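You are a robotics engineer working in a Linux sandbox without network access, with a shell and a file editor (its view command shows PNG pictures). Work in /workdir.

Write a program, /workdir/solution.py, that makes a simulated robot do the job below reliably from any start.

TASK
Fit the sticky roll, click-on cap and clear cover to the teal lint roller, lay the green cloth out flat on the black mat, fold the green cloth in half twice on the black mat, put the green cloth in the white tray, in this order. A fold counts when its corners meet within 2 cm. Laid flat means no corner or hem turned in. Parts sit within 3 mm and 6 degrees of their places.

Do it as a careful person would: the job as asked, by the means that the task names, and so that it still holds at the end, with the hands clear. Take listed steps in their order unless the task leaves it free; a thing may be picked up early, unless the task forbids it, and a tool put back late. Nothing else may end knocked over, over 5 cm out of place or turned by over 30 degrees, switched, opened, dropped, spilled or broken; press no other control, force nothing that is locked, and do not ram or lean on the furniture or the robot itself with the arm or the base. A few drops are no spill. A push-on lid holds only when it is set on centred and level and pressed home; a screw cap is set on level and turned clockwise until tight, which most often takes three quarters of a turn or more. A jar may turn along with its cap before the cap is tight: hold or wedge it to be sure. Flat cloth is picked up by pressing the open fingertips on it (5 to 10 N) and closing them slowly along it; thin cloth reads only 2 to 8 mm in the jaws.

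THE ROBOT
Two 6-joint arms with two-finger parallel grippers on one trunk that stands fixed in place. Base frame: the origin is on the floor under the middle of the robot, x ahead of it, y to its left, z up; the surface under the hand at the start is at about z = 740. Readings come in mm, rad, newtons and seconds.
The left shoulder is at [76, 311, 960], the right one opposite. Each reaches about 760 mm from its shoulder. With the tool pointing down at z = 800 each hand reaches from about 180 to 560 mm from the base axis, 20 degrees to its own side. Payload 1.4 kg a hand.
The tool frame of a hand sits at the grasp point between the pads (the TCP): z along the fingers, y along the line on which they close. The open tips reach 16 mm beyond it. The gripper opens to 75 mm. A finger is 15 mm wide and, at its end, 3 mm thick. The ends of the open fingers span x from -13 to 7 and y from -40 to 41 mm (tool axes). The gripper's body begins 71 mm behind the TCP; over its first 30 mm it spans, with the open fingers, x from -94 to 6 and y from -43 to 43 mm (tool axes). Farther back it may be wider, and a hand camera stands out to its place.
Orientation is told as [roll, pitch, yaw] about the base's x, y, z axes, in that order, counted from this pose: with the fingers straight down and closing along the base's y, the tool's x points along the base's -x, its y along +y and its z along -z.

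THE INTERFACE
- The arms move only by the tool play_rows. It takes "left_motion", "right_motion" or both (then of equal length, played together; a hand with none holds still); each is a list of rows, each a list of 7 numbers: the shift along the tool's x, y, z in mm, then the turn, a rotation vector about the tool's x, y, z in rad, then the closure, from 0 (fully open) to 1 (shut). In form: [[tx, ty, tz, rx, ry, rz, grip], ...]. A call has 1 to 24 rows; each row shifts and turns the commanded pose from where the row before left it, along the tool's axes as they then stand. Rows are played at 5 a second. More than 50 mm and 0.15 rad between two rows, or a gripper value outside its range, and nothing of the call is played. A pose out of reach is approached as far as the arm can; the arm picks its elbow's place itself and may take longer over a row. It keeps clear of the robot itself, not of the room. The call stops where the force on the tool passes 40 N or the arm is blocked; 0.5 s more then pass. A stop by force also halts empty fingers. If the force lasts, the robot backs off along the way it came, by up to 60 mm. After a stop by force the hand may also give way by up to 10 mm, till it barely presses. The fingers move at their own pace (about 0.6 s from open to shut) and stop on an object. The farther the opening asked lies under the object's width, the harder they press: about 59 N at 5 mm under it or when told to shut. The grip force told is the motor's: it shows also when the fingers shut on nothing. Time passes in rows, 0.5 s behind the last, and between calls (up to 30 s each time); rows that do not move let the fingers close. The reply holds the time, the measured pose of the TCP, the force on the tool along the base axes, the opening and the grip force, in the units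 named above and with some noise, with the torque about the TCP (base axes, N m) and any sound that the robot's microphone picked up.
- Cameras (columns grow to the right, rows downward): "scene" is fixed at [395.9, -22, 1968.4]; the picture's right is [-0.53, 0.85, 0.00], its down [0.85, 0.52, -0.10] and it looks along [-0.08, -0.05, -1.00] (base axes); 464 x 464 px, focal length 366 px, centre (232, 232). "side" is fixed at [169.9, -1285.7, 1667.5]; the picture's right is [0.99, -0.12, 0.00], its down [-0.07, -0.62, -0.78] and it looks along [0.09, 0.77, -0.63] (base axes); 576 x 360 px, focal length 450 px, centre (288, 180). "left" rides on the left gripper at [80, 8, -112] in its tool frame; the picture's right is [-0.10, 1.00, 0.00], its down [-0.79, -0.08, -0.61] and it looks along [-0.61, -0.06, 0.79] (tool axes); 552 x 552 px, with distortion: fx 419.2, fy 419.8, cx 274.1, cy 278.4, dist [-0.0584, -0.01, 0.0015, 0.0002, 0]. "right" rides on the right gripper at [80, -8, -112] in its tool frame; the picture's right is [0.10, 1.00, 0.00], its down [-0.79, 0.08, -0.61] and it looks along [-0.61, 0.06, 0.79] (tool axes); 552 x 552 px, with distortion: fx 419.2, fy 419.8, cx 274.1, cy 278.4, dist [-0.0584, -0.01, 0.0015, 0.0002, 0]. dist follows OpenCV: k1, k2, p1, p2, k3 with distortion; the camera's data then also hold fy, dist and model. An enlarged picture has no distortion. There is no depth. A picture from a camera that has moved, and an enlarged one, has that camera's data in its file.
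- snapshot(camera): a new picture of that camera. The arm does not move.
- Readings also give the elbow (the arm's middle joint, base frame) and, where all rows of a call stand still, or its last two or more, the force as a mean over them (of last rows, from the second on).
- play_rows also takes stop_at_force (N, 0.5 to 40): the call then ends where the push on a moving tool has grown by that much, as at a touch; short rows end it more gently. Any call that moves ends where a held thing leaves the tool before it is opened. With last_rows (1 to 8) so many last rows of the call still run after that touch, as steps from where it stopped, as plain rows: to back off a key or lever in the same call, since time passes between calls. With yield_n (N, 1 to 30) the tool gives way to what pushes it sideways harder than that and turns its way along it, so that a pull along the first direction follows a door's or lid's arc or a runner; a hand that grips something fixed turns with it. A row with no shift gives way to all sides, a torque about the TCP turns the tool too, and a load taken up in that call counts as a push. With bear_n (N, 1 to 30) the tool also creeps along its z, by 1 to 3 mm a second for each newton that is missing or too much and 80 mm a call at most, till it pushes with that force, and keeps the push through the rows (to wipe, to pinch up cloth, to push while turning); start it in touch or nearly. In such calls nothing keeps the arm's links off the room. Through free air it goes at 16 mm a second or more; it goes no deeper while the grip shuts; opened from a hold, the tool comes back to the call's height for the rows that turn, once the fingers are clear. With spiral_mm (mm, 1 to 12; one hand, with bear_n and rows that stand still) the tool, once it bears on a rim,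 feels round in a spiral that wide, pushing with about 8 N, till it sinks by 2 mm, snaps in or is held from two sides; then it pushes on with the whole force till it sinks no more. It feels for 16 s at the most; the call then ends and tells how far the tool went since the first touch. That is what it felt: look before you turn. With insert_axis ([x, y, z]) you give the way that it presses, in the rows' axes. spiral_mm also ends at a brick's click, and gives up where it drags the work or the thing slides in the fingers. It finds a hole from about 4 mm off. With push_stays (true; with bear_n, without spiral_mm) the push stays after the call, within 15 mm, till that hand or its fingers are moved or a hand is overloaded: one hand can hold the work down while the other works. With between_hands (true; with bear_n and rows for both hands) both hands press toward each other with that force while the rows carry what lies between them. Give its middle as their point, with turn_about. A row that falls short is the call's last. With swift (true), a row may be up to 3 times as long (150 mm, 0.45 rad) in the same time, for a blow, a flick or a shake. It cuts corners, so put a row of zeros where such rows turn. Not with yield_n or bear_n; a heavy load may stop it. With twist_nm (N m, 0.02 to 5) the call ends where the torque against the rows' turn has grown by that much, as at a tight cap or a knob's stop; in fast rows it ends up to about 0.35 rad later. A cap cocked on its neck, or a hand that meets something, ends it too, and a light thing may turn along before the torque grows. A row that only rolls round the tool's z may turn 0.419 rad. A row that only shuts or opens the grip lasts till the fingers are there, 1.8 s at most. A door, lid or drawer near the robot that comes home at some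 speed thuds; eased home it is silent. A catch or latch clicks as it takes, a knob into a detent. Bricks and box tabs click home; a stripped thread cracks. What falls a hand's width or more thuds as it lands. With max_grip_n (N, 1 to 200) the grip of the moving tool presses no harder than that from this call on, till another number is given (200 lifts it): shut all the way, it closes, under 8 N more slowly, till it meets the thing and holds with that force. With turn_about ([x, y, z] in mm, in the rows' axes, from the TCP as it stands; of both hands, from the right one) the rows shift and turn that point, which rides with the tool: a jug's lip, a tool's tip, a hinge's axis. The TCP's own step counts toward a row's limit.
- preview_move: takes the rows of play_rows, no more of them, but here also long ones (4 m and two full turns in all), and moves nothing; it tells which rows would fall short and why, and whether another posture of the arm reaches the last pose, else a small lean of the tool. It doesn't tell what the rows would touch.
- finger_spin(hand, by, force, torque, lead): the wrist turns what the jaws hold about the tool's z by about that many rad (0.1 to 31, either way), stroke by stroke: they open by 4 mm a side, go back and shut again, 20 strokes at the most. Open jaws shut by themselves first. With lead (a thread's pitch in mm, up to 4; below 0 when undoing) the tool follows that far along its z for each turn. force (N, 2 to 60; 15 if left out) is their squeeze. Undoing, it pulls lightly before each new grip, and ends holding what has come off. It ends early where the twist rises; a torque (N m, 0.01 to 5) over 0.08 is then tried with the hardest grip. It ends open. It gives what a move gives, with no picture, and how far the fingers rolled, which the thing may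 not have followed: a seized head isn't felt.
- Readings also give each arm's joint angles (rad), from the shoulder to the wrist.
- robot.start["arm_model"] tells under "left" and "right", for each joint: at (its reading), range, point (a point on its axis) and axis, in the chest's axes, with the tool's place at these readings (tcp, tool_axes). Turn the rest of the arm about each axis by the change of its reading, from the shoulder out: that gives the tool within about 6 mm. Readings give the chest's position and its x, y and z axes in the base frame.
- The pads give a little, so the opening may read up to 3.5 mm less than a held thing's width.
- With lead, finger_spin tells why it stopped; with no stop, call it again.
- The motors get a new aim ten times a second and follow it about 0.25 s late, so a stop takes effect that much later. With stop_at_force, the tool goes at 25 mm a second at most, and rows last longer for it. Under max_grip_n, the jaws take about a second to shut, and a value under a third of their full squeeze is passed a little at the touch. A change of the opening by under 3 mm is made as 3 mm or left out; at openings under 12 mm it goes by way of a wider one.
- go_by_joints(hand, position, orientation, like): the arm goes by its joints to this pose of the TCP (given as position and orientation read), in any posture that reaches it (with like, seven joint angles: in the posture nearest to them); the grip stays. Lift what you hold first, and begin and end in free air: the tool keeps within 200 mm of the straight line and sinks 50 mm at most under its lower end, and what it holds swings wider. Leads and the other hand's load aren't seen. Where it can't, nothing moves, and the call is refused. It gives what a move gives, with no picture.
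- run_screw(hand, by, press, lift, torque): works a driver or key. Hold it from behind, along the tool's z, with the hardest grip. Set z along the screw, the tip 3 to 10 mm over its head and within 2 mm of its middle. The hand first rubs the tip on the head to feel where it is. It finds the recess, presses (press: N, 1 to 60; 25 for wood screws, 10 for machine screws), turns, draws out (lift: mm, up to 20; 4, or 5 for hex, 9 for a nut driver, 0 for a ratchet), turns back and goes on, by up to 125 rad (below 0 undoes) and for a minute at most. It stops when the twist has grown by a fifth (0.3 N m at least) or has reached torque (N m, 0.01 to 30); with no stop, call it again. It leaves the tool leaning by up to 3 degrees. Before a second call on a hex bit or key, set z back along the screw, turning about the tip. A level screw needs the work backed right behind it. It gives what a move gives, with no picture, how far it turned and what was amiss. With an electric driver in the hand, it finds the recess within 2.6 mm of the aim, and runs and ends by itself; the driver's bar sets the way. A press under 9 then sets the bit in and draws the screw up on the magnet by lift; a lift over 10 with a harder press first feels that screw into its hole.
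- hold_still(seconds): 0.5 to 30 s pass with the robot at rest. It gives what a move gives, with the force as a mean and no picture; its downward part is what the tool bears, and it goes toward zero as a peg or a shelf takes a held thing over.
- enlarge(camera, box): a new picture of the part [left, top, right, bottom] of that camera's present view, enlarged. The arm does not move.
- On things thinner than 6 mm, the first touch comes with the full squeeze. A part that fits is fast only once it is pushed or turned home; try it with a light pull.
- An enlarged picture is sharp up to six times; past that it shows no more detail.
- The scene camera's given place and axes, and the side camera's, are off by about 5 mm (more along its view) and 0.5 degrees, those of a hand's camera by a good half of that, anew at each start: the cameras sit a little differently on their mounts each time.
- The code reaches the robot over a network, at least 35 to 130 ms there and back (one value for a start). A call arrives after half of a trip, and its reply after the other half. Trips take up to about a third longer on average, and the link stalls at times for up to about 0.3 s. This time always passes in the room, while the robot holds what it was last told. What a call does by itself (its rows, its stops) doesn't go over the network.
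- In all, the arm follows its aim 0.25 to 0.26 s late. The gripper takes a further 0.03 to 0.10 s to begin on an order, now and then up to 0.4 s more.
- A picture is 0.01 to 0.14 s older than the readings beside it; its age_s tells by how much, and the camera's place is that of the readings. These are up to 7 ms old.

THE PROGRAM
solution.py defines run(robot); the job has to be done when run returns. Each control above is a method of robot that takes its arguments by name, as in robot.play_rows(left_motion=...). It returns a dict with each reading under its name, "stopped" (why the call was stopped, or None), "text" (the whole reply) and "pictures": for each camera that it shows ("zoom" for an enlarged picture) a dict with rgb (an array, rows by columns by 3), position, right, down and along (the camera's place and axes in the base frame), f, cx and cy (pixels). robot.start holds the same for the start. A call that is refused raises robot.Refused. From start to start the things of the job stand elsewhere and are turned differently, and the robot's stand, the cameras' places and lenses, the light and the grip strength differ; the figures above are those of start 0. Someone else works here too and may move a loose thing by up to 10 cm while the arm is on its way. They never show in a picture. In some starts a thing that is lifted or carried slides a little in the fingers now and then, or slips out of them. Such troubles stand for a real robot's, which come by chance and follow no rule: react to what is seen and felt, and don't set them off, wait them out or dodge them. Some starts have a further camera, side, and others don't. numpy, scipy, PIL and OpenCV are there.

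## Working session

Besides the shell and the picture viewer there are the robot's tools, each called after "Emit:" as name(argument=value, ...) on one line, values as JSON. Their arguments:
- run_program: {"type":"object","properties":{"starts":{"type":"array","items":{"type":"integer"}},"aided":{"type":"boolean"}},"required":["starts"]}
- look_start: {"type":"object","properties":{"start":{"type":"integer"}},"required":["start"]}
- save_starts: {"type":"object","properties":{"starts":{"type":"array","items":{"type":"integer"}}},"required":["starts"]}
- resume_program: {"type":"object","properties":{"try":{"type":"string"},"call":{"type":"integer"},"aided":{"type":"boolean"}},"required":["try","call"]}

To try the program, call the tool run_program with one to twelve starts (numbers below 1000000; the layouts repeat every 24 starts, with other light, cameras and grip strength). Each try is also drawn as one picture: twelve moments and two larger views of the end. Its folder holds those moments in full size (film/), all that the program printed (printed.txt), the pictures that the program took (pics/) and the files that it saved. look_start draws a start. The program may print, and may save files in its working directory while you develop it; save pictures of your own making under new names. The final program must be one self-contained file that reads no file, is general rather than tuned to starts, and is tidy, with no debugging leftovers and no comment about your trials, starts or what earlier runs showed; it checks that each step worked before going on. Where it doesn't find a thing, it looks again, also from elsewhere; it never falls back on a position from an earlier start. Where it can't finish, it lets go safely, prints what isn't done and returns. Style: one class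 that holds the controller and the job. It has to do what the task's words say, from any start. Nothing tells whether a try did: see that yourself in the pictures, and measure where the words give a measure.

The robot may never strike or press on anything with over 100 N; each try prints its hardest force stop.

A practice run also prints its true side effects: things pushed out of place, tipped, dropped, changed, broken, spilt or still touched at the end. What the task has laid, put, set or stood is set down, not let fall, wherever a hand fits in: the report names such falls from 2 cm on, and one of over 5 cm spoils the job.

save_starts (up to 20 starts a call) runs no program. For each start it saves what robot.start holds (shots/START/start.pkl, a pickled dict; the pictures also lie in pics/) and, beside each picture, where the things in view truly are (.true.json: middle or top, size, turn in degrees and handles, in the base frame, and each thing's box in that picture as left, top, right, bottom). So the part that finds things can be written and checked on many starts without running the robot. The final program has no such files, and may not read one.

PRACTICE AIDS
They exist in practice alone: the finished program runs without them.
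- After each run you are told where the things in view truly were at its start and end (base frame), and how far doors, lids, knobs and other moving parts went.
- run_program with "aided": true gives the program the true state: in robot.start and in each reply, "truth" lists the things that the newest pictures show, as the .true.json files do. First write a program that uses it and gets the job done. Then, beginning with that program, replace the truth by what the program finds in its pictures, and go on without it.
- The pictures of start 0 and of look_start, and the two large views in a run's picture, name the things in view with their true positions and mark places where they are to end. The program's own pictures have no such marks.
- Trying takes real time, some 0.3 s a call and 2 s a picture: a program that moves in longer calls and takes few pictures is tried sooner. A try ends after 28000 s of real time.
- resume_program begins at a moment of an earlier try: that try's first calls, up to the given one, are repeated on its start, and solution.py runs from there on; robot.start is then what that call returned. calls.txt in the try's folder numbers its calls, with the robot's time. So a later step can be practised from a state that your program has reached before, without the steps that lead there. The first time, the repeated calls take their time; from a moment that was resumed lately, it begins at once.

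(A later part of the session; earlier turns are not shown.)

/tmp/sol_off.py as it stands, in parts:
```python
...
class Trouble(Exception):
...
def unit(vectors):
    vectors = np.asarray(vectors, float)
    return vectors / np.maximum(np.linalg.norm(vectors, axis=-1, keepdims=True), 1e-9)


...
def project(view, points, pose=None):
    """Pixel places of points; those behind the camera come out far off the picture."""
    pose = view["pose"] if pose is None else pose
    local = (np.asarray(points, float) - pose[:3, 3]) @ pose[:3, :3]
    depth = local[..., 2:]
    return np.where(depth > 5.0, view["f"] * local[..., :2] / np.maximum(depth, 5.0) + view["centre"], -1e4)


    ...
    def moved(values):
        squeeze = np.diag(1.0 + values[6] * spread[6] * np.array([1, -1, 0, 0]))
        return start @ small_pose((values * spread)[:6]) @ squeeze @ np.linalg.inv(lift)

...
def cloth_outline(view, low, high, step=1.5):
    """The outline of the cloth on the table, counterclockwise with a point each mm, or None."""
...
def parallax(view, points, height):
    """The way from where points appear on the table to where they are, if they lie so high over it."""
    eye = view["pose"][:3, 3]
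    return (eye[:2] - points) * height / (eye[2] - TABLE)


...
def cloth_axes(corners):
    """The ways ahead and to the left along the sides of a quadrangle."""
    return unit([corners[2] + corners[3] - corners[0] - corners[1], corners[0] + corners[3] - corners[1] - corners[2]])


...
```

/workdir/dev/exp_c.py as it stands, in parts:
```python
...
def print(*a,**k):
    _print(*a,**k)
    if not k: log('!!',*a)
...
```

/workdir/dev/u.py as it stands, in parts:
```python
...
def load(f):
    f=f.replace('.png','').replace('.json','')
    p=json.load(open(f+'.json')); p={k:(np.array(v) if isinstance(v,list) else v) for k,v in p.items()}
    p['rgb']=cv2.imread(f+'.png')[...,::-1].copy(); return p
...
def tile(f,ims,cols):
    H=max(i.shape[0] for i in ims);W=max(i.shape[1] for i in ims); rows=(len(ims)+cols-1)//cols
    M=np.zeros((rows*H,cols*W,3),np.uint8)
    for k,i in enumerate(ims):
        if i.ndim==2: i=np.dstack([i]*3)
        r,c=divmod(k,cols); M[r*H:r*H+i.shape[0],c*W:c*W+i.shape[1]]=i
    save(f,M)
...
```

```bash
cd /workdir && cat dev/x.py && python3 dev/x.py && cat dev/layers.py && cat dev/m_f2.py && cat dev/e12.py
```

```text
import sys; sys.path.insert(0,'dev')
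from layers import *
np.set_printoptions(precision=2)
R=[r for r in cycles(['061*','040*']) if 'f2.SEE' in r and 'f1.SEE' in r and 'f2.carry5' in r]
rows=[]
for r in R:
    tp=lambda k: np.array(ast.literal_eval(re.search(r"[\d.]+, (\[[-\d, ]+\])",r['L'+k]).group(1)),float)
    a,p,c4,c5,e=r['f1.SEE'],r['f2.pinch'],r['f2.carry4'],r['f2.carry5'],r['f2.SEE']
    lw=a[2:].mean(0)[:2]-a[:2].mean(0)[:2]; lw/=np.linalg.norm(lw); M=np.array([[lw[1],-lw[0]],lw])
    T=lambda x:(np.asarray(x)[...,:2]-a[0,:2])@M.T
    w=float(re.search(r"'r', ([\d.]+)",r['Lf2.pinch']).group(1)); w4=float(re.search(r"\(([\d.]+), \[",r['Lf2.carry4']).group(1))
    A,P,C4,C5,E=map(T,(a,p,c4,c5,e)); tP,t5=T(tp('f2.pinch')),T(tp('f2.carry5'))
    tg=T(ast.literal_eval(re.search(r"(\[[-\d, ]+\])",r.get('Lf2.targets','[0,0]')).group(1))) if 0 else t5
    taut=tP[1]-P[:2,1].mean(); land=t5[1]-C5[:2,1].mean()
    d=E[2:].mean(0)-E[:2].mean(0)
    rot=C5[:2,0].mean()-A[:2,0].mean()
    rows.append([taut,land,w,w4,tP[1]-A[2:,1].mean(),P[:2,1].mean()-A[:2,1].mean(),C5[:2,1].mean()-P[:2,1].mean(),E[:2,1].mean()-C5[:2,1].mean(),tP[0]-A[2:,0].mean(),t5[0]-C5[:2,0].mean(),rot,P[2:,0].mean()-A[2:,0].mean(),A[2,1]-A[3,1],*d])
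    print(r['run'][:11].ljust(11),np.round(rows[-1]).astype(int))
X=np.array([x for x in rows if x[6]<20]); names='taut land w w4 tipin edgeP edge5 edgeE px lx rot pinchx stag dx dy'.split()
print(names); print('mean',X.mean(0)); print('sd',X.std(0))
for t in (-2,-1): print(names[t],dict(zip(names,np.round([np.corrcoef(X[:,k],X[:,t])[0,1] for k in range(X.shape[1])],2).tolist())))
def fit(t,ks):
    A=np.c_[X[:,[names.index(k) for k in ks]],np.ones(len(X))]; b=np.linalg.lstsq(A,X[:,t],rcond=None)[0]; print(names[t],ks,b,'res',np.std(X[:,t]-A@b).round(1))
fit(-1,['taut']);fit(-1,['taut','land']);fit(-1,['taut','land','w4']);fit(-1,['taut','land','edgeE']);fit(-1,['taut','land','dx']);fit(-1,['tipin','land']);fit(-2,['px','lx']);fit(-2,['px','lx','rot']);fit(-2,['px','lx','pinchx'])
fit(-1,['land']);fit(-1,['land','edge5']);fit(-1,['land','rot']);fit(-1,['land','rot','edge5','taut']);fit(-1,['land','px','lx']);fit(-1,['land','px','lx','edge5']);fit(-1,['land','px','lx','edge5','stag','taut'])
040_start50 [271  60   6   6 -35   9   8  -5  66  73  -3  12  -9   4  -3]
040_start51 [272  55   6   5 -28  13   2  -7  74  70  -1  26 -11  -4  -1]
040_start55 [269  57  13   5 -34  13   2  -4  67  72  -2  22  -9   9  -5]
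040_start59 [271  55   9   6 -34  10   5  -2  66  71  -2  19 -14   6  -5]
040_start61 [270  53   6   6 -33  13  10   0  65  78  -7  22 -15  15  -9]
040_start61 [273  56   6   6 -32   8   4   0  71  68   0  17 -14  -7   5]
040_start62 [270  53   8   6 -34  11   4   0  69  69  -1  16  -9   0   6]
061_start0  [265  54   8   7 -41   8   4   0  67  70   0  21  -5   4   3]
061_start0  [269  53   6   6 -29  15  -1   0  59  70  -3  21 -13  15  -6]
061_start0  [266  49  10   6 -34  15   1   0  67  69  -3  19  -8   8  -8]
061_start0  [269  58   6   5 -37   8   4   0  69  69   0  17  -7   0   2]
061_start0  [266  55   6   5 -37  11   1   0  67  69   0  22  -5   1   6]
061_start14 [269  58   7   6 -39   7   7  -2  69  68   0  19  -8  -2   2]
061_start14 [270  58   7   7 -36   8   4  -1  67  66  -1  19  -9  -4   3]
061_start14 [269  59   6   6 -39   2   2  -2  68  68   1  22 -10  -1   6]
061_start14 [265  58   7   7 -42   9   4  -1  67  63   2  19  -6 -10   3]
061_start14 [259  56   8   8 -37  13   4   0  64  75  -5  25 -10  15  -9]
061_start18 [270  53   5   5 -35   9   3   0  66  70  -1  21  -6   7   4]
061_start18 [265  52   6   6 -33  13   2   0  64  74  -2  24 -15   2   5]
061_start18 [268  51   8   7 -37  12   1   0  66  68   0  25  -4   3  -5]
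061_start18 [270  47   5   5 -27  15   0   4  65  69  -2  23 -17   4 -12]
061_start18 [269  46  13  13 -29  17   0   0  68  71  -3  20  -9   2 -15]
061_start19 [273  59   7   7 -37   5  21  -4  70  72  -2  24  -4   4 -18]
061_start19 [258  43   7   7 -43  12  35  -2  65  68  -3  23  -6  -8 -25]
061_start21 [267  55   7   6 -42   6   8  -1  70  73   1  23  -5   2   1]
061_start21 [264  55   7   6 -45   8  10   0  69  59  10  21  -3 -13  -1]
061_start21 [264  48   7   6 -38  12  11  -1  61  74  -6  21  -1  15 -10]
061_start21 [262  52   7   7 -42   8  11  -1  58  69  -1  24  -8  13 -10]
061_start5  [270  54   6   6 -40   8   7   0  64  71  -2  12  -3   8   4]
061_start5  [268  57   7   6 -36  13   3  -1  68  73  -1  16  -4   3  -3]
061_start5  [263  50   7   6 -37  15   4   0  59  75  -6  17  -2  14  -3]
061_start5  [271  54  12   8 -38   7   7   0  65  70  -1  17  -5   3   2]
061_start5  [263  49   8   6 -40   7   2   0  57  67  -1  20 -14  11   1]
['taut', 'land', 'w', 'w4', 'tipin', 'edgeP', 'edge5', 'edgeE', 'px', 'lx', 'rot', 'pinchx', 'stag', 'dx', 'dy']
mean [267.6   53.76   7.46   6.41 -36.15  10.46   4.38  -0.78  65.83  70.06  -1.31  20.03  -8.28   4.03  -1.71]
sd [3.27 3.54 1.94 1.36 4.22 3.34 3.26 1.83 3.8  3.57 2.98 3.41 4.19 7.27 5.92]
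dx {'taut': -0.34, 'land': -0.44, 'w': 0.08, 'w4': -0.04, 'tipin': 0.12, 'edgeP': 0.35, 'edge5': 0.07, 'edgeE': 0.18, 'px': -0.73, 'lx': 0.72, 'rot': -0.8, 'pinchx': 0.13, 'stag': -0.08, 'dx': 1.0, 'dy': -0.52}
dy {'taut': 0.2, 'land': 0.53, 'w': -0.32, 'w4': -0.34, 'tipin': -0.33, 'edgeP': -0.64, 'edge5': -0.07, 'edgeE': -0.17, 'px': 0.31, 'lx': -0.35, 'rot': 0.47, 'pinchx': -0.28, 'stag': 0.13, 'dx': -0.52, 'dy': 1.0}
dy ['taut'] [  0.36 -99.  ] res 5.8
dy ['taut', 'land'] [  0.15   0.86 -87.63] res 5.0
dy ['taut', 'land', 'w4'] [  0.14   0.76  -0.82 -74.48] res 4.9
dy ['taut', 'land', 'edgeE'] [   0.19    0.99    0.51 -105.47] res 4.9
dy ['taut', 'land', 'dx'] [ -0.01   0.63  -0.29 -31.16] res 4.6
dy ['tipin', 'land'] [ -0.25   0.8  -53.56] res 4.9
dx ['px', 'lx'] [-1.15  1.18 -2.54] res 2.8
dx ['px', 'lx', 'rot'] [-1.04  0.79 -0.59 16.8 ] res 2.6
dx ['px', 'lx', 'pinchx'] [-1.15  1.17  0.19 -5.81] res 2.7
dy ['land'] [  0.89 -49.62] res 5.0
dy ['land', 'edge5'] [  0.96  -0.36 -51.94] res 4.9
dy ['land', 'rot'] [  0.69   0.62 -37.75] res 4.7
dy ['land', 'rot', 'edge5', 'taut'] [  0.73   0.62  -0.31   0.11 -68.84] res 4.6
dy ['land', 'px', 'lx'] [  0.76   0.11  -0.4  -21.78] res 4.8
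dy ['land', 'px', 'lx', 'edge5'] [  0.84   0.06  -0.37  -0.29 -23.95] res 4.7
dy ['land', 'px', 'lx', 'edge5', 'stag', 'taut'] [  0.85  -0.05  -0.35  -0.38   0.26   0.21 -72.29] res 4.6
import sys,glob,re,ast,numpy as np,itertools
np.set_printoptions(precision=1,suppress=True,linewidth=200)
def cycles(pats):
  for f in sorted(sum([glob.glob('/workdir/runs/'+p+'/log.txt') for p in pats],[])):
    cur=None; last=None
    for l in open(f):
        m=re.search(r'(\[\[[-\d, \[\]]+\]\]) open',l); c=np.array(ast.literal_eval(m.group(1)),float) if m else None
        if ' FLAT ' in l or ("pinch ['first_fold']" in l and cur is None):
            if cur: yield cur
            d=last[:,:2]-last[:,:2].mean(0); o=[np.argmax(d@w) for w in ([-1,-1],[1,-1],[1,1],[-1,1])]  # LR UR UL LL
            cur=dict(run=f[14:-8],n=l.split()[0],flat=last[o]); st='f1'; 
        if c is not None: last=c
        if cur is None: continue
        m=re.search(r"pinch \['(\w+)'\]",l)
        if m: st={'first_fold':'f1','second_fold':'f2','stow':'st'}.get(m.group(1))
        if st is None or '!!' in l: yield cur; cur=None; continue
        if c is not None:
            w=l.split()[3]; w=w+l.split()[4] if w=='carry' else w; cur.setdefault(st+'.'+w,c[o]); cur.setdefault('L'+st+'.'+w,l)
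        if l.startswith('   gaps'): cur[st+'.gaps']=[float(x) for x in re.findall(r'\d+\.\d*',l)]
    if cur: yield cur
def sp(c,k=2): return max(np.linalg.norm((a-b)[:k]) for a,b in itertools.combinations(c,2))
if __name__=='__main__':
    R=list(cycles(sys.argv[1:])); 
    for r in R:
        if 'f1.SEE' not in r: continue
        a=r['f1.SEE']; s=f"{r['run'][4:]:8}{r['n']:6} F1 UR-LR {str((a[1]-a[0])[:2].astype(int)):10} UL-LL {str((a[2]-a[3])[:2].astype(int)):10}"
        for k in ('f2.SEE','st.released','st.SEE'):
            if k in r: c=r[k]; d=(c[1:]-c[0]).astype(int); s+=f" | x{d[:,0].tolist()} y{d[:,1].tolist()}".replace(', ',' ').ljust(31)+f"{sp(c):3.0f}/{sp(c,3):2.0f}"
        print(s)
    def stat(name,X): X=np.array(X); print(name,len(X),'median',np.median(X,0).ravel(),' mad',1.48*np.median(np.abs(X-np.median(X,0)),0).ravel())
    stat('F1 UR-LR,UL-LL',[(r['f1.SEE'][[1,2]]-r['f1.SEE'][[0,3]])[:,:2] for r in R if 'f1.SEE' in r])
    for k in ('f2.pinch','f2.carry5','f2.smoothed','f2.SEE','st.pinch','st.carry4','st.carry8','st.released','st.SEE'):
        stat(k+' UR-LR, UL-LL, LL-LR',[(r[k][[1,2,3]]-r[k][[0,3,0]]) for r in R if k in r and 'f1.SEE' in r]) if any(k in r for r in R) else 0
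    stat('f2-f1 change',[((r['f2.SEE']-r['f1.SEE'])[[1,2]]-(r['f2.SEE']-r['f1.SEE'])[[0,3]])[:,:2]*[[1,1],[1,0]] for r in R if 'f2.SEE' in r and 'f1.SEE' in r])
    stat('st-f2 change rel LR',[((r['st.SEE']-r['f2.SEE'])[1:]-(r['st.SEE']-r['f2.SEE'])[0])[:,:2] for r in R if 'st.SEE' in r and 'f2.SEE' in r])
def second_fold(self, corners):
    ahead, leftward = cloth_axes(corners)
    end, start = (corners[near] + 0.45 * (corners[far] - corners[near]) for near, far in ((0, 3), (1, 2)))
    way, yaw = fold_arc(start + WIDE_INSET * leftward, end - SPRING * leftward, 1.1, 16.0), direction(ahead)
    plan = self.plan_carry({"right": way}, {"right": np.array([[yaw, yaw, 0.0]])}, WIDE_PINCH)
    if plan is None:
        raise Trouble("the folded cloth is out of reach")
    self.pinch(plan[1], WIDE_PINCH, -0.045 * leftward)
    self.carry(plan[1], 0, 4, 120.0)
    edge = self.farthest_cloth("right", end, leftward)
    if edge is None:
        raise Trouble("the lower half of the cloth is not to be seen")
    shift = (edge - end) @ leftward * leftward
    self.land(plan[1], {"right": end + shift - SPRING * leftward})
    self.smooth_out(plan[1], leftward, SPRING - 8.0, 12.0)
    self.pat("right", corners[0] + shift + 20.0 * (ahead - leftward), yaw + deg(40))
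    corners, spreads = self.see_folded((4.0, 16.0, 16.0, 5.0), CLOTH_SIDE / 2)
    return corners
Job.second_fold=second_fold
trace('second_fold',lambda j,r,*a: (say(j,'FOLD2',ii(side_lengths(r))),checkpoint(j,'f2',c=r)))
MEETING=60.0
def close_ups(j,c,yaw):
    # oblique looks at the corner bundle with the right hand
    if j.watch('right',np.append(c,TABLE+10.0)):
        j.stack.append('closeup'); j.look('right',around(c,45.0,0.0,30.0)); j.stack.pop()
trace('see_folded',lambda j,r,*a: VIEWS[-1].update(folded=(r,a,list(j.stack))))
@guarded
def run(j):
    if not RESUMES: j.assemble(); checkpoint(j,'asm')
    for k in range(5):
        c=j.spread()
        try: j.stow(j.second_fold(j.first_fold(c)))
        except SETBACKS as s: print('Trying again:',str(s)[:60])
        save_data(j)
    j.park()
```

```bash
cd /workdir && cat dev/u.py && ls runs/061_start0 dev dev/cache | head -150 && cat dev/foldset.py dev/foldview.py dev/gaps.py
```

```text
import json, numpy as np, cv2, glob
np.set_printoptions(precision=2,suppress=True,linewidth=170)
def load(f):
    f=f.replace('.png','').replace('.json','')
    p=json.load(open(f+'.json')); p={k:(np.array(v) if isinstance(v,list) else v) for k,v in p.items()}
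    p['rgb']=cv2.imread(f+'.png')[...,::-1].copy(); return p
def proj(p,X):
    X=np.asarray(X,float)-p['position']
    z=X@p['along']; x=X@p['right']/z; y=X@p['down']/z
    if 'dist' in p:
        k1,k2,p1,p2,k3=p['dist']; r2=x*x+y*y; d=1+k1*r2+k2*r2*r2
        x,y=x*d+2*p1*x*y+p2*(r2+2*x*x),y*d+p1*(r2+2*y*y)+2*p2*x*y
    return np.stack([p['cx']+p['f']*x,p['cy']+p.get('fy',p['f'])*y],-1)
def dots(im,uv,c=(255,0,0)):
    for u,v in uv:
        if 0<=u<im.shape[1] and 0<=v<im.shape[0]: im[int(v),int(u)]=c
def save(f,im): cv2.imwrite(f,np.ascontiguousarray(im[...,::-1]))
def tile(f,ims,cols):
    H=max(i.shape[0] for i in ims);W=max(i.shape[1] for i in ims); rows=(len(ims)+cols-1)//cols
    M=np.zeros((rows*H,cols*W,3),np.uint8)
    for k,i in enumerate(ims):
        if i.ndim==2: i=np.dstack([i]*3)
        r,c=divmod(k,cols); M[r*H:r*H+i.shape[0],c*W:c*W+i.shape[1]]=i
    save(f,M)
def truth(s):
    T={}
    for f in glob.glob(f'/workdir/shots/{s}/pics/*.true.json'):
        for t in json.load(open(f))['things']: T[t['name']]=t
    return T
def rect(c,sx,sy,z,n=300):
    t=np.linspace(-1,1,n); o=np.ones(n)
    P=np.vstack([np.c_[t,o],np.c_[t,-o],np.c_[o,t],np.c_[-o,t]])*[sx/2,sy/2]+c[:2]
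    return np.c_[P,np.full(len(P),z)]
def circ(c,r,z,n=120):
    a=np.linspace(0,2*np.pi,n); return np.c_[c[0]+r*np.cos(a),c[1]+r*np.sin(a),np.full(n,z)]
dev:
acts.py
bak1
bak2
brief.sh
cache
cal1.py
cal2.py
cal3.py
cal4.py
cal5.py
cal6.npy
cal6.py
cal7.py
chro.py
cl_view.py
clk.py
clkit.py
const.py
dbg.py
det.pkl
det.py
det2.py
det3.py
dry.py
e1.py
e10.py
e11.py
e12.py
e13.py
e14.py
e2.py
e3.py
e4.py
e5.py
e6.py
e7.py
e8.py
e9.py
exp_a.py
exp_asm1.py
exp_c.py
exp_cal.py
exp_cal2.py
exp_cl1.py
exp_cl2.py
exp_data.py
exp_id.py
exp_trim.py
exp_zone.py
fallen.py
fdata.py
feat.py
final_v1.py
final_v2.py
fing.py
fit1.py
folds.py
foldset.py
foldview.py
gaps.py
hem.py
hem2.py
id.py
kin.py
ksim.py
lag.py
last.py
layers.py
m0.png
m1.png
m_f2.py
m_s3.py
m_st.py
mk.sh
mkset.py
mont.py
o1.py
o2.py
off.py
old_e_cloth.py
ov.py
pol.py
sd.py
seq.py
set.pkl
stow.py
sv.py
t.png
t1.png
tile.py
tr.py
tr_asm.py
tr_cl.py
u.py
wall.py
x.py

dev/cache:
028_start1.pkl
028_start5.pkl
029_start1.pkl
030_start1.pkl
031_start1.pkl
032_start1.pkl
033_start1.pkl
034_start12.pkl
034_start23.pkl
034_start6.pkl
034_start9.pkl
035_start23.pkl
036_start23.pkl
037_start1.pkl
038_start23.pkl
039_start1.pkl
040_start50.pkl
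040_start51.pkl
040_start55.pkl
040_start59.pkl
040_start61.pkl
040_start62.pkl
fold_061_start0.pkl
fold_061_start14.pkl
fold_061_start18.pkl
fold_061_start19.pkl
fold_061_start21.pkl
fold_061_start5.pkl

runs/061_start0:
calls.txt
ck_asm.pkl
ck_cal.pkl
ck_cap.pkl
ck_cover.pkl
ck_f1.pkl
ck_f2.pkl
ck_flat.pkl
ck_roll.pkl
ck_see1010.pkl
ck_see182.pkl
ck_see196.pkl
ck_see214.pkl
ck_see235.pkl
ck_see257.pkl
ck_see281.pkl
ck_see283.pkl
ck_see297.pkl
ck_see315.pkl
ck_see333.pkl
ck_see351.pkl
# collects the see_folded pictures of runs with true corners -> dev/cache/fold_<run>.pkl
import sys,pickle,glob,os; sys.path.insert(0,'dev')
import numpy as np
exec(open('dev/final_v2.py').read())
for d in sorted(sum([glob.glob('/workdir/runs/'+p) for p in sys.argv[1:]],[])):
    if not os.path.exists(d+'/data.pkl'): continue
    D=pickle.load(open(d+'/data.pkl','rb')); S=D['state']; out=[]; hands=[]; trays=[]
    for v in D['v']:
        if 'truth' not in v or 'green cloth' not in v['truth'] or 'black mat' not in v['truth']: continue
        m=np.array(v['truth']['black mat']['top']); C=(np.array(v['truth']['green cloth']['own_corners'])-m)@turn(2,S['mat'][2]).T+[S['mat'][0],S['mat'][1],740]
        w={k:x for k,x in v.items() if k not in('truth','poses','hold')}; w['C']=C; w['run']=os.path.basename(d); w['mat']=S['mat']
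        if 'farthest' in v['tag']: hands.append(w)
        elif 'see_tray' in v['tag']: trays.append(w)
        elif 'see_folded' in v['tag']: w['hands']=hands; hands=[]; out.append(w)
    pickle.dump((out,trays),open('dev/cache/fold_'+os.path.basename(d)+'.pkl','wb')); print(d,len(out),len(trays))
import sys,pickle,glob; sys.path.insert(0,'dev')
from u import tile
import numpy as np
exec(''.join(open(f).read() for f in sorted(glob.glob('src/[a-b]_*.py'))))
stage=sys.argv[1]; ims=[]
for f in sorted(sum([glob.glob('dev/cache/fold_'+p+'.pkl') for p in sys.argv[2:]],[])):
    for v in pickle.load(open(f,'rb'))[0]:
        C=v['C']; t=max(np.linalg.norm((a-b)[:2]) for a,b in itertools.combinations(C,2)); t3=max(np.linalg.norm(a-b) for a,b in itertools.combinations(C,2))
        st='first' if t>100 else 'stow' if C[:,1].mean()<v['mat'][1]-260 else 'second'
        if st!=stage: continue
        c=C.mean(0); low=c[:2]-32; im=plan_image(v,low,c[:2]+48,c[2],0.25)
        im=np.clip(im*(190/np.percentile(im[...,1],90)),0,255).astype(np.uint8).copy()
        for p in C:
            q=(at_height(v,project(v,p),c[2])[:2]-low)/0.25; cv2.circle(im,(int(q[1]),int(q[0])),3,(255,0,0),-1); cv2.putText(im,'%d'%(p[2]-740),(int(q[1])+4,int(q[0])),0,0.4,(255,255,0))
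        m=v['folded'][0][1][1] if 'folded' in v else -1
        cv2.putText(im,f"{v['run'][4:]} {v['tag'].split()[0]} m{m:.0f} t{t:.0f}/{t3:.0f}",(2,14),0,0.55,(255,255,255) if t3<20 else (255,80,255),2); ims.append(im)
tile('dev/t.png',ims,6)
import sys,glob,re,ast,numpy as np,itertools
rows=[]
for f in sorted(sum([glob.glob('/workdir/runs/'+p+'/log.txt') for p in (sys.argv[1:] or ['*'])],[])):
    L=open(f).read().split('\n'); stage=None
    for k,l in enumerate(L):
        m=re.search(r"pinch \['(\w+)'\]",l)
        if m: stage=m.group(1)
        if l.startswith('   gaps'):
            see=[x for x in L[:k] if ' SEE ' in x][-1]; m=re.search(r'(\[\[[-\d, \[\]]+\]\]) open',see)
            if not m: continue
            c=np.array(ast.literal_eval(m.group(1)),float); g=np.round([float(x) for x in re.findall(r'\d+\.\d*',l)],1)
            if stage=='first_fold':
                c=c[np.argsort(-c[:,1])]; t=[np.linalg.norm((c[0]-c[1])[:2]),np.linalg.norm((c[2]-c[3])[:2])]; t3=[np.linalg.norm(c[0]-c[1]),np.linalg.norm(c[2]-c[3])]
                print(f[14:-8].ljust(15),stage.ljust(12),'meas',g,'true',np.round(t),np.round(t3))
            else:
                t=max(np.linalg.norm((a-b)[:2]) for a,b in itertools.combinations(c,2)); t3=max(np.linalg.norm(a-b) for a,b in itertools.combinations(c,2))
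                print(f[14:-8].ljust(15),str(stage).ljust(12),'meas',g[-1],'true',round(t),round(t3))
```

```bash
cd /workdir && cat > dev/hv.py <<'E'
import sys,pickle,glob; sys.path.insert(0,'dev')
from u import tile
import numpy as np
exec(''.join(open(f).read() for f in sorted(glob.glob('src/[a-b]_*.py'))))
ims=[]
for f in sorted(glob.glob('dev/cache/fold_061*.pkl')):
    k=0
    for v in pickle.load(open(f,'rb'))[0]:
        for h in v['hands']:
            if 'second' in h['tag'] and k<2:
                k+=1; im=cv2.resize(h['rgb'],(414,414)); s=414/h['rgb'].shape[0]
                for p in h['C']:
                    q=project(h,p)*s; cv2.circle(im,(int(q[0]),int(q[1])),3,(255,0,0),-1)
                cv2.putText(im,h['run'][4:]+' '+h['tag'].split()[0],(2,14),0,0.5,(255,255,0),1); ims.append(im)
tile('dev/t.png',ims,4)
E
python3 dev/hv.py
```

```text
(no output)
```

View /workdir/dev/t.png

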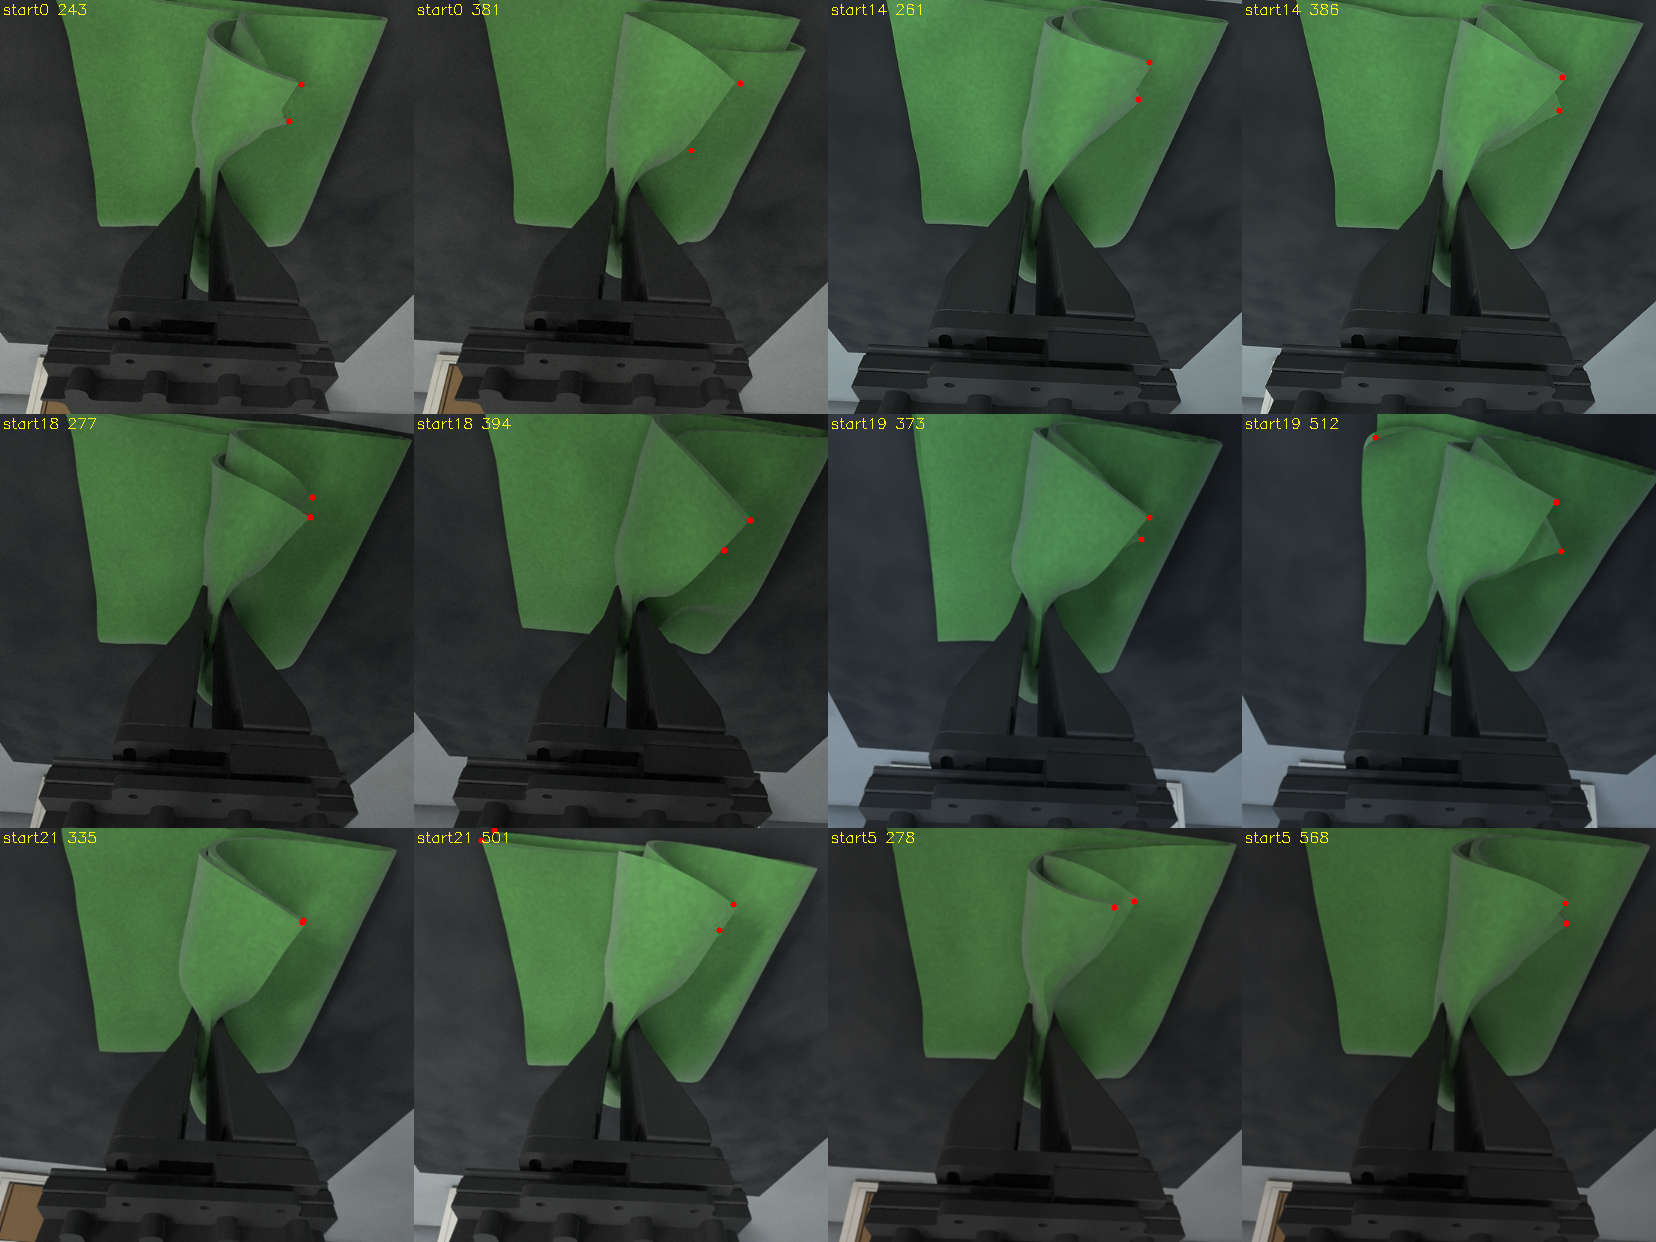

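```bash
cd /workdir && cat > dev/hv2.py <<'E'
import sys,pickle,glob,re,ast; sys.path.insert(0,'dev')
import numpy as np
exec(''.join(open(f).read() for f in sorted(glob.glob('src/[a-b]_*.py'))))
np.set_printoptions(precision=1,suppress=True,linewidth=200)
rows=[]
for f in sorted(glob.glob('dev/cache/fold_061*.pkl')):
    V=pickle.load(open(f,'rb'))[0]
    for a,v in zip(V,V[1:]):
        H=[h for h in v['hands'] if 'second' in h['tag']]
        if not H or 'folded' not in a: continue
        h=H[0]; c=a['folded'][0][0]; ahead,left=cloth_axes(c); M=np.array([ahead,left])
        A=a['C'][np.argsort(a['C'][:,1])]; idx=np.argsort(a['C'][:,1])
        eR=(c[1]-A[:2,:2].mean(0))@M.T; eL=(c[0]-A[2:,:2].mean(0))@M.T
        oR=(c[1]@ahead-(A[:2,:2]@ahead).min()); oL=(c[0]@ahead-(A[2:,:2]@ahead).min())
        end=c[1]+0.45*(c[2]-c[1])
        o=cloth_outline(h,end-130,end+130,1.0)
        L=(o-end)@M.T
        # right edge
        xs=np.arange(-40,61,2.); e=np.array([L[np.abs(L[:,0]-x)<1,1].min(initial=99) for x in xs]); k=np.polyfit(xs,e,1)
        far=o[np.argmax(o@(ahead-left))]; far=far+parallax(h,far,8.0)
        d=unit(np.array([1,k[0]])@M)
        near=far-np.linalg.norm(c[2]-c[1])*d
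        T=h['C'][idx[:2],:2].mean(0)
        rows.append([*eL,*eR,oL,oR,*((T-A[:2,:2].mean(0))@M.T),*((far-c[2])@M.T),np.degrees(k[0]),*((near-T)@M.T),*((c[1]+k[1]*left-T)@M.T)])
        print(a['run'][4:].ljust(8),a['tag'].split()[0].ljust(5),np.round(rows[-1]).astype(int),np.round(a['folded'][0][1]))
X=np.array(rows); print('eL(2) eR(2) oL oR moved(2) farshift(2) ang near-T(2) old(2)'); print(X.mean(0)); print(X.std(0))
E
python3 dev/hv2.py
```

```text
start0   235   [ 0  2  2  2  1  2  1 12 -2 13 -2 -1  5  0  1] [5. 3.]
start0   373   [-12   3   1  -4   1   1  -1  16   0  13  -1   2  -7   2  -7] [3. 2.]
start0   523   [ 0  5 -2 -3  2 -1 -2 17  0  9 -2  1 -3  1 -8] [13.  3.]
start0   695   [-1  3  0 -1  0  1  1 12  1 15  0  0 -1  0  0] [4. 2.]
start0   963   [ 1  1  4  1  1  5  0 12  0 13 -2  4  4  4  1] [4. 2.]
start14  253   [ 2  3 -1 -3  2  2  1 14  0 14  1 -2 -5 -1 -4] [12.  7.]
start14  378   [  0   3  -6  -5   0   0   1  13   4  11   3  -2 -11  -6  -5] [12. 13.]
start14  587   [-1  2 -1 -1  1  1  1  4 -4 10  1 -5 -1 -2  1] [2. 7.]
start14  827   [-3  0 -4 -3 -2 -2  2 13  4 16  1 -2 -4 -6 -2] [7. 7.]
start14  963   [-3  0  1 -4  3  1 -4 17 -3 16 -2  2 -4  5 -3] [13.  5.]
start18  268   [-6 -2 -1 -2 -3  1  0 12 -5 11 -2 -5 -2 -1 -3] [6. 5.]
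start18  385   [ -2   5   1  -3  -1   1  -2  15 -15  17  -1 -12   1   2  -5] [15.  6.]
start18  568   [-1 -1 -3 -2 -1 -1  0 13  0 11  0 -3 -6 -3 -3] [3. 4.]
start18  772   [-4  6 -5 -3  6  1 -2 15  6  9  0  3 -8 -3 -7] [26.  3.]
start18  939   [ -1   2  -2  -7   2   1  -3  17  -8  12   2  -7 -13   1 -10] [12. 13.]
start19  364   [ 1  2  0 -2  1  0 -2 27 -3 24 -2 -1  0  2 -4] [5. 5.]
start19  502   [  1   3  -8  -5   3   1  -3  46  -5  33  -2  -9 -11  -4 -14] [ 5. 12.]
start21  327   [-3  2 -2 -3 -2  0  1 15  0 15  0 -3 -1 -3 -5] [4. 4.]
start21  493   [ -2   1   0  -4  -1   1  10  19  11  24   5   1  -9 -10  -2] [3. 4.]
start21  615   [-2 -1 -1 -2 -1  0 -6 22 -5 20 -3  0  0  5 -5] [3. 4.]
start21  959   [-10  -1   3  -3   3   3  -1  19   1  18  -3   5   2   3  -3] [3. 3.]
start5   270   [-1  0  1  1  1  1 -2 15  1 11 -1  4 -1  3 -2] [1. 3.]
start5   560   [ 0  2 -1 -2  1  1  0 16 -6 15  0 -6 -2  0 -5] [6. 5.]
start5   792   [-6  1  0 -2 -2  0 -6 19 -5 13 -1  1 -4  6 -7] [10.  4.]
start5   926   [-3  2  0 -2 -1  1 -1 14 -5 14  1 -4 -3  1 -5] [5. 3.]
start5   1245  [-10   2   0  -2   2   3   1   9  -2   7   0  -3  -4  -1  -6] [31. 10.]
eL(2) eR(2) oL oR moved(2) farshift(2) ang near-T(2) old(2)
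[-2.5  1.7 -0.9 -2.4  0.6  1.  -0.6 16.2 -1.5 14.9 -0.3 -1.7 -3.4 -0.1 -4.3]
[3.5 1.9 2.6 1.8 2.  1.5 3.  7.3 4.8 5.4 1.8 4.2 4.5 3.7 3.2]
```

```bash
cd /workdir && python3 dev/layers.py '061*' '040*' | cut -c1-210; python3 dev/gaps.py '061*' | grep -v first_fold | awk '{print $1,$2,$4,$6,$7}' | column -c 200
```

```text
start50 #232   F1 UR-LR [10 -9]    UL-LL [-2 -9]    | x[8 10 6] y[-5 -10 -1]       14/15 | x[11 11 1] y[-7 -10 3]       16/17 | x[12 12 -1] y[-8 -11 5]      21/21
start51 #314   F1 UR-LR [12 -5]    UL-LL [ -7 -11]  | x[9 -1 3] y[-4 -3 -3]        10/15 | x[5 -6 -5] y[-1 -1 4]        11/17 | x[7 -4 -3] y[-3 -2 2]        11/15
start55 #279   F1 UR-LR [ 2 -6]    UL-LL [-1 -9]    | x[1 11 8] y[-6 -12 -5]       16/17 | x[6 8 15] y[-8 -12 -7]       17/28 | x[6 7 12] y[-10 -14 -8]      16/19
start59 #232   F1 UR-LR [ 7 -8]    UL-LL [ -8 -14]  | x[4 5 10] y[-6 -12 -5]       13/15 | x[2 -9 -5] y[-1 0 0]         11/19 | x[2 -11 -5] y[-1 0 1]        13/14
start61 #264   F1 UR-LR [11 -8]    UL-LL [-16 -22] 
start61 #347   F1 UR-LR [  9 -10]  UL-LL [ -5 -15]  | x[7 16 22] y[-11 -15 -13]    26/28
start61 #450   F1 UR-LR [ 3 -5]    UL-LL [ -4 -14]  | x[4 -7 -3] y[-5 2 3]         13/14 | x[-1 -8 -10] y[3 7 10]       14/31 | x[-3 -10 -12] y[4 6 9]       15/19
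start62 #249   F1 UR-LR [10 -3]    UL-LL [ 3 -9]    | x[11 8 4] y[1 0 12]          13/18 | x[11 5 2] y[-3 -4 12]        17/19 | x[10 4 -1] y[-3 -3 14]       20/22
start0  #214   F1 UR-LR [1 2]      UL-LL [-2 -5]    | x[0 5 3] y[2 0 8]             9/16 | x[-1 1 0] y[-3 -8 0]          8/14 | x[-2 1 -3] y[-2 -7 1]         9/10
start0  #351   F1 UR-LR [  1 -10]  UL-LL [-25 -13]  | x[-2 1 26] y[-11 -14 -9]     28/30 | x[1 4 18] y[-17 -24 -19]     26/30 | x[0 3 19] y[-18 -26 -20]     28/29
start0  #500   F1 UR-LR [-1 -5]    UL-LL [-5 -8]    | x[-2 3 10] y[-3 -15 -5]      15/16 | x[4 7 3] y[-7 -14 -1]        16/17 | x[4 7 2] y[-7 -13 -1]        15/16
start0  #673   F1 UR-LR [-2 -3]    UL-LL [ 3 -7]    | x[-5 -4 0] y[-3 -4 4]         9/14 | x[0 2 2] y[-3 -6 4]          10/17 | x[1 2 1] y[-3 -7 4]          11/13
start0  #940   F1 UR-LR [-3 -2]    UL-LL [-1 -5]    | x[-3 2 -4] y[-2 -4 15]       20/20 | x[-13 -9 -14] y[2 2 18]      23/29 | x[-13 -10 -16] y[3 1 20]     26/28
start14 #228   F1 UR-LR [ 6 -4]    UL-LL [ 0 -8]    | x[7 3 1] y[-4 -4 4]          10/13 | x[2 -3 -6] y[-3 -2 6]        12/16 | x[2 -3 -10] y[-2 -2 9]       16/18
start14 #353   F1 UR-LR [11 -5]    UL-LL [ 0 -9]    | x[11 2 1] y[-4 -1 4]         13/14 | x[12 0 -4] y[-1 -3 6]        17/22 | x[17 3 -3] y[-6 -4 6]        23/24
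start14 #565   F1 UR-LR [ 3 -3]    UL-LL [  3 -10]  | x[3 0 1] y[-2 4 6]            8/15 | x[4 0 -8] y[-1 4 9]          16/28 | x[2 -4 -11] y[-1 5 10]       17/18
start14 #803   F1 UR-LR [ 4 -2]    UL-LL [ 3 -6]    | x[4 -4 -12] y[-1 -2 8]       18/18 | x[0 -7 -14] y[1 -3 8]        16/30 | x[-4 -11 -20] y[3 0 14]      24/26
start14 #940   F1 UR-LR [1 4]      UL-LL [ 11 -11]  | x[0 19 11] y[4 -15 0]        27/27 | x[-14 0 -10] y[11 -8 5]      24/24 | x[-14 3 -10] y[12 -10 5]     28/28
start18 #247   F1 UR-LR [ 4 -1]    UL-LL [ 6 -6]    | x[2 13 3] y[1 -3 12]         18/18 | x[-9 -2 -17] y[5 2 18]       25/28 | x[-10 -3 -21] y[5 2 21]      30/30
start18 #363   F1 UR-LR [ 0 -2]    UL-LL [ -2 -15]  | x[0 -4 9] y[-2 0 8]          15/17 | x[1 -3 5] y[2 8 14]          15/33 | x[0 -4 4] y[2 7 12]          13/19
start18 #543   F1 UR-LR [-4 -4]    UL-LL [ 0 -4]    | x[-5 0 1] y[-3 -10 -3]       10/14 | x[-7 -7 -3] y[-1 -17 -13]    18/28 | x[-6 -4 -2] y[0 -16 -14]     16/20
start18 #753   F1 UR-LR [-11  -4]  UL-LL [-19 -17]  | x[-12 -9 6] y[-4 -17 -11]    19/22 | x[-3 -4 -2] y[-11 -16 -6]    16/21 | x[-2 -3 -2] y[-11 -16 -6]    16/17
start18 #918   F1 UR-LR [ 8 -7]    UL-LL [-4 -9]    | x[8 6 9] y[-7 -22 -14]       23/23 | x[-2 -18 -18] y[-4 -10 1]    21/22 | x[0 -17 -19] y[-5 -9 2]      20/20
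start19 #344   F1 UR-LR [0 2]      UL-LL [-1 -4]    | x[0 6 3] y[2 -19 -14]        22/22 | x[0 3 -7] y[2 -13 -8]        15/28 | x[0 2 -6] y[2 -16 -10]       18/18
start19 #479   F1 UR-LR [18  2]    UL-LL [ 3 -6]    | x[7 -1 -4] y[-3 -29 -25]     29/29 | x[7 -7 -10] y[-3 -21 -17]    23/24 | x[8 -6 -11] y[-4 -21 -17]    23/23
start21 #303   F1 UR-LR [-3 -2]    UL-LL [ 0 -5]    | x[-3 1 -1] y[-3 -4 3]         7/11 | x[-1 4 -4] y[-7 -8 2]        13/20 | x[-1 3 -5] y[-7 -9 3]        14/15
start21 #470   F1 UR-LR [ 1 -5]    UL-LL [-2 -3]    | x[2 -10 -14] y[-4 -9 2]      17/19
start21 #594   F1 UR-LR [ 0 -4]    UL-LL [-1 -1]    | x[-2 18 11] y[4 -19 3]       30/31 | x[5 15 11] y[-5 -14 8]       22/28 | x[6 16 9] y[-6 -16 6]        23/24
start21 #771   F1 UR-LR [-10  -4]  UL-LL [-34 -13] 
start21 #934   F1 UR-LR [-1 -4]    UL-LL [-25  -7]  | x[0 6 20] y[-6 -18 -8]       22/25 | x[-9 -10 -3] y[-2 -8 6]      16/16 | x[-9 -9 -4] y[-2 -8 6]       15/16
start5  #246   F1 UR-LR [0 1]      UL-LL [ 4 -3]    | x[0 12 4] y[1 -2 12]         16/16 | x[-5 2 2] y[6 -3 7]          11/31 | x[0 7 6] y[4 -6 5]           12/29
start5  #538   F1 UR-LR [ 4 -3]    UL-LL [-2 -4]    | x[3 6 4] y[-3 -8 -1]         10/14 | x[14 14 17] y[-15 -19 -14]   24/29 | x[12 12 16] y[-16 -21 -15]   24/25
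start5  #768   F1 UR-LR [-1  5]    UL-LL [ 8 -2]    | x[-2 19 6] y[8 -14 14]       31/31 | x[7 19 6] y[9 -10 17]        30/31 | x[8 20 5] y[3 -14 16]        34/34
start5  #904   F1 UR-LR [ 3 -1]    UL-LL [ 4 -5]    | x[3 8 1] y[-1 -4 6]          12/12 | x[13 15 11] y[-16 -17 -8]    23/25 | x[13 15 9] y[-17 -18 -8]     23/24
start5  #1225  F1 UR-LR [ 6 -7]    UL-LL [-26 -12]  | x[4 1 26] y[-7 -5 -1]        26/30 | x[4 -3 18] y[-6 -2 6]        22/23 | x[5 -4 17] y[-6 -1 6]        22/22
F1 UR-LR,UL-LL 35 median [ 2. -4. -1. -8.]  mad [4.4 3.  5.9 4.4]
f2.pinch UR-LR, UL-LL, LL-LR 33 median [  2.  -3.   5. -12.  -3.  11.  33. 307.   0.]  mad [ 4.4  3.   3.  10.4  4.4  5.9 13.3  4.4  4.4]
f2.carry5 UR-LR, UL-LL, LL-LR 33 median [  2.  -3.   5. -16.  -9.  12.  26.  87.  18.]  mad [ 5.9  3.   3.   8.9  7.4  4.4 14.8 10.4  8.9]
f2.smoothed UR-LR, UL-LL, LL-LR 33 median [ 2. -3.  4.  1. -8. -4.  5.  2. 12.]  mad [4.4 3.  1.5 7.4 4.4 3.  5.9 8.9 3. ]
f2.SEE UR-LR, UL-LL, LL-LR 33 median [ 2. -3.  3.  2. -8. -4.  4.  2. 12.]  mad [5.9 3.  1.5 7.4 4.4 3.  5.9 8.9 3. ]
st.pinch UR-LR, UL-LL, LL-LR 31 median [ 1.  0.  7. -1. -8. -5.  2.  5. 22.]  mad [ 4.4  3.   4.4  7.4  5.9  5.9  7.4  5.9 10.4]
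st.carry4 UR-LR, UL-LL, LL-LR 31 median [ 0. -1.  7. -1. -9. -6. -1.  7. 24.]  mad [ 7.4  3.   7.4  5.9  5.9  7.4  7.4  5.9 11.8]
st.carry8 UR-LR, UL-LL, LL-LR 31 median [ 1. -1.  8. -1. -9. -6.  4.  5. 23.]  mad [ 4.4  4.4  5.9  5.9  5.9  7.4  5.9  4.4 10.4]
st.released UR-LR, UL-LL, LL-LR 31 median [ 1. -3.  6.  3. -9. -5. -3.  4. 18.]  mad [5.9 5.9 4.4 7.4 5.9 5.9 8.9 7.4 8.9]
st.SEE UR-LR, UL-LL, LL-LR 31 median [  1.  -3.   3.   5. -10.  -5.  -3.   5.  10.]  mad [ 7.4  5.9  3.   5.9  5.9  3.  10.4  7.4  3. ]
f2-f1 change 33 median [-1.  0.  3.  0.]  mad [1.5 1.5 3.  0. ]
st-f2 change rel LR 31 median [ 0.  0. -4.  1. -7.  4.]  mad [7.4 5.9 7.4 5.9 5.9 3. ]bash: column: command not found
```

```bash
cd /workdir && python3 dev/gaps.py '061*' | grep -v first_fold | awk '{printf "%s %s m=%s t=%s/%s\n",$1,$2,$4,$6,$7}' | paste - - ; python3 dev/foldview.py stow '061*'
```

```text
061_start0 second_fold m=8.9 t=9/16	061_start0 second_fold m=24.3 t=28/30
061_start0 second_fold m=10.2 t=15/16	061_start0 stow m=13.6 t=15/16
061_start0 second_fold m=7.3 t=9/14	061_start0 stow m=10.0 t=11/13
061_start0 second_fold m=18.0 t=20/20	061_start0 stow m=15.8 t=26/28
061_start14 second_fold m=7.6 t=10/13	061_start14 second_fold m=6.3 t=13/14
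061_start14 stow m=12.9 t=23/24	061_start14 second_fold m=10.0 t=8/15
061_start14 stow m=17.8 t=17/18	061_start14 second_fold m=14.2 t=18/18
061_start14 stow m=17.7 t=24/26	061_start14 second_fold m=27.4 t=27/27
061_start14 stow m=29.7 t=28/28	061_start18 second_fold m=14.1 t=18/18
061_start18 stow m=25.4 t=30/30	061_start18 second_fold m=12.7 t=15/17
061_start18 stow m=11.0 t=13/19	061_start18 second_fold m=9.9 t=10/14
061_start18 second_fold m=15.4 t=19/22	061_start18 stow m=9.7 t=16/17
061_start18 second_fold m=7.4 t=23/23	061_start18 stow m=8.4 t=20/20
061_start19 second_fold m=5.4 t=22/22	061_start19 stow m=3.2 t=18/18
061_start19 second_fold m=6.2 t=29/29	061_start19 stow m=4.9 t=23/23
061_start21 second_fold m=6.7 t=7/11	061_start21 stow m=13.7 t=14/15
061_start21 second_fold m=30.5 t=30/31	061_start21 stow m=25.1 t=23/24
061_start21 second_fold m=15.4 t=22/25	061_start21 stow m=11.5 t=15/16
061_start5 second_fold m=9.2 t=16/16	061_start5 stow m=12.7 t=12/29
061_start5 second_fold m=9.9 t=10/14	061_start5 stow m=27.0 t=24/25
061_start5 second_fold m=28.4 t=31/31	061_start5 stow m=30.1 t=34/34
061_start5 second_fold m=8.6 t=12/12	061_start5 stow m=25.1 t=23/24
061_start5 second_fold m=23.7 t=26/30	061_start5 stow m=18.0 t=22/22
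```

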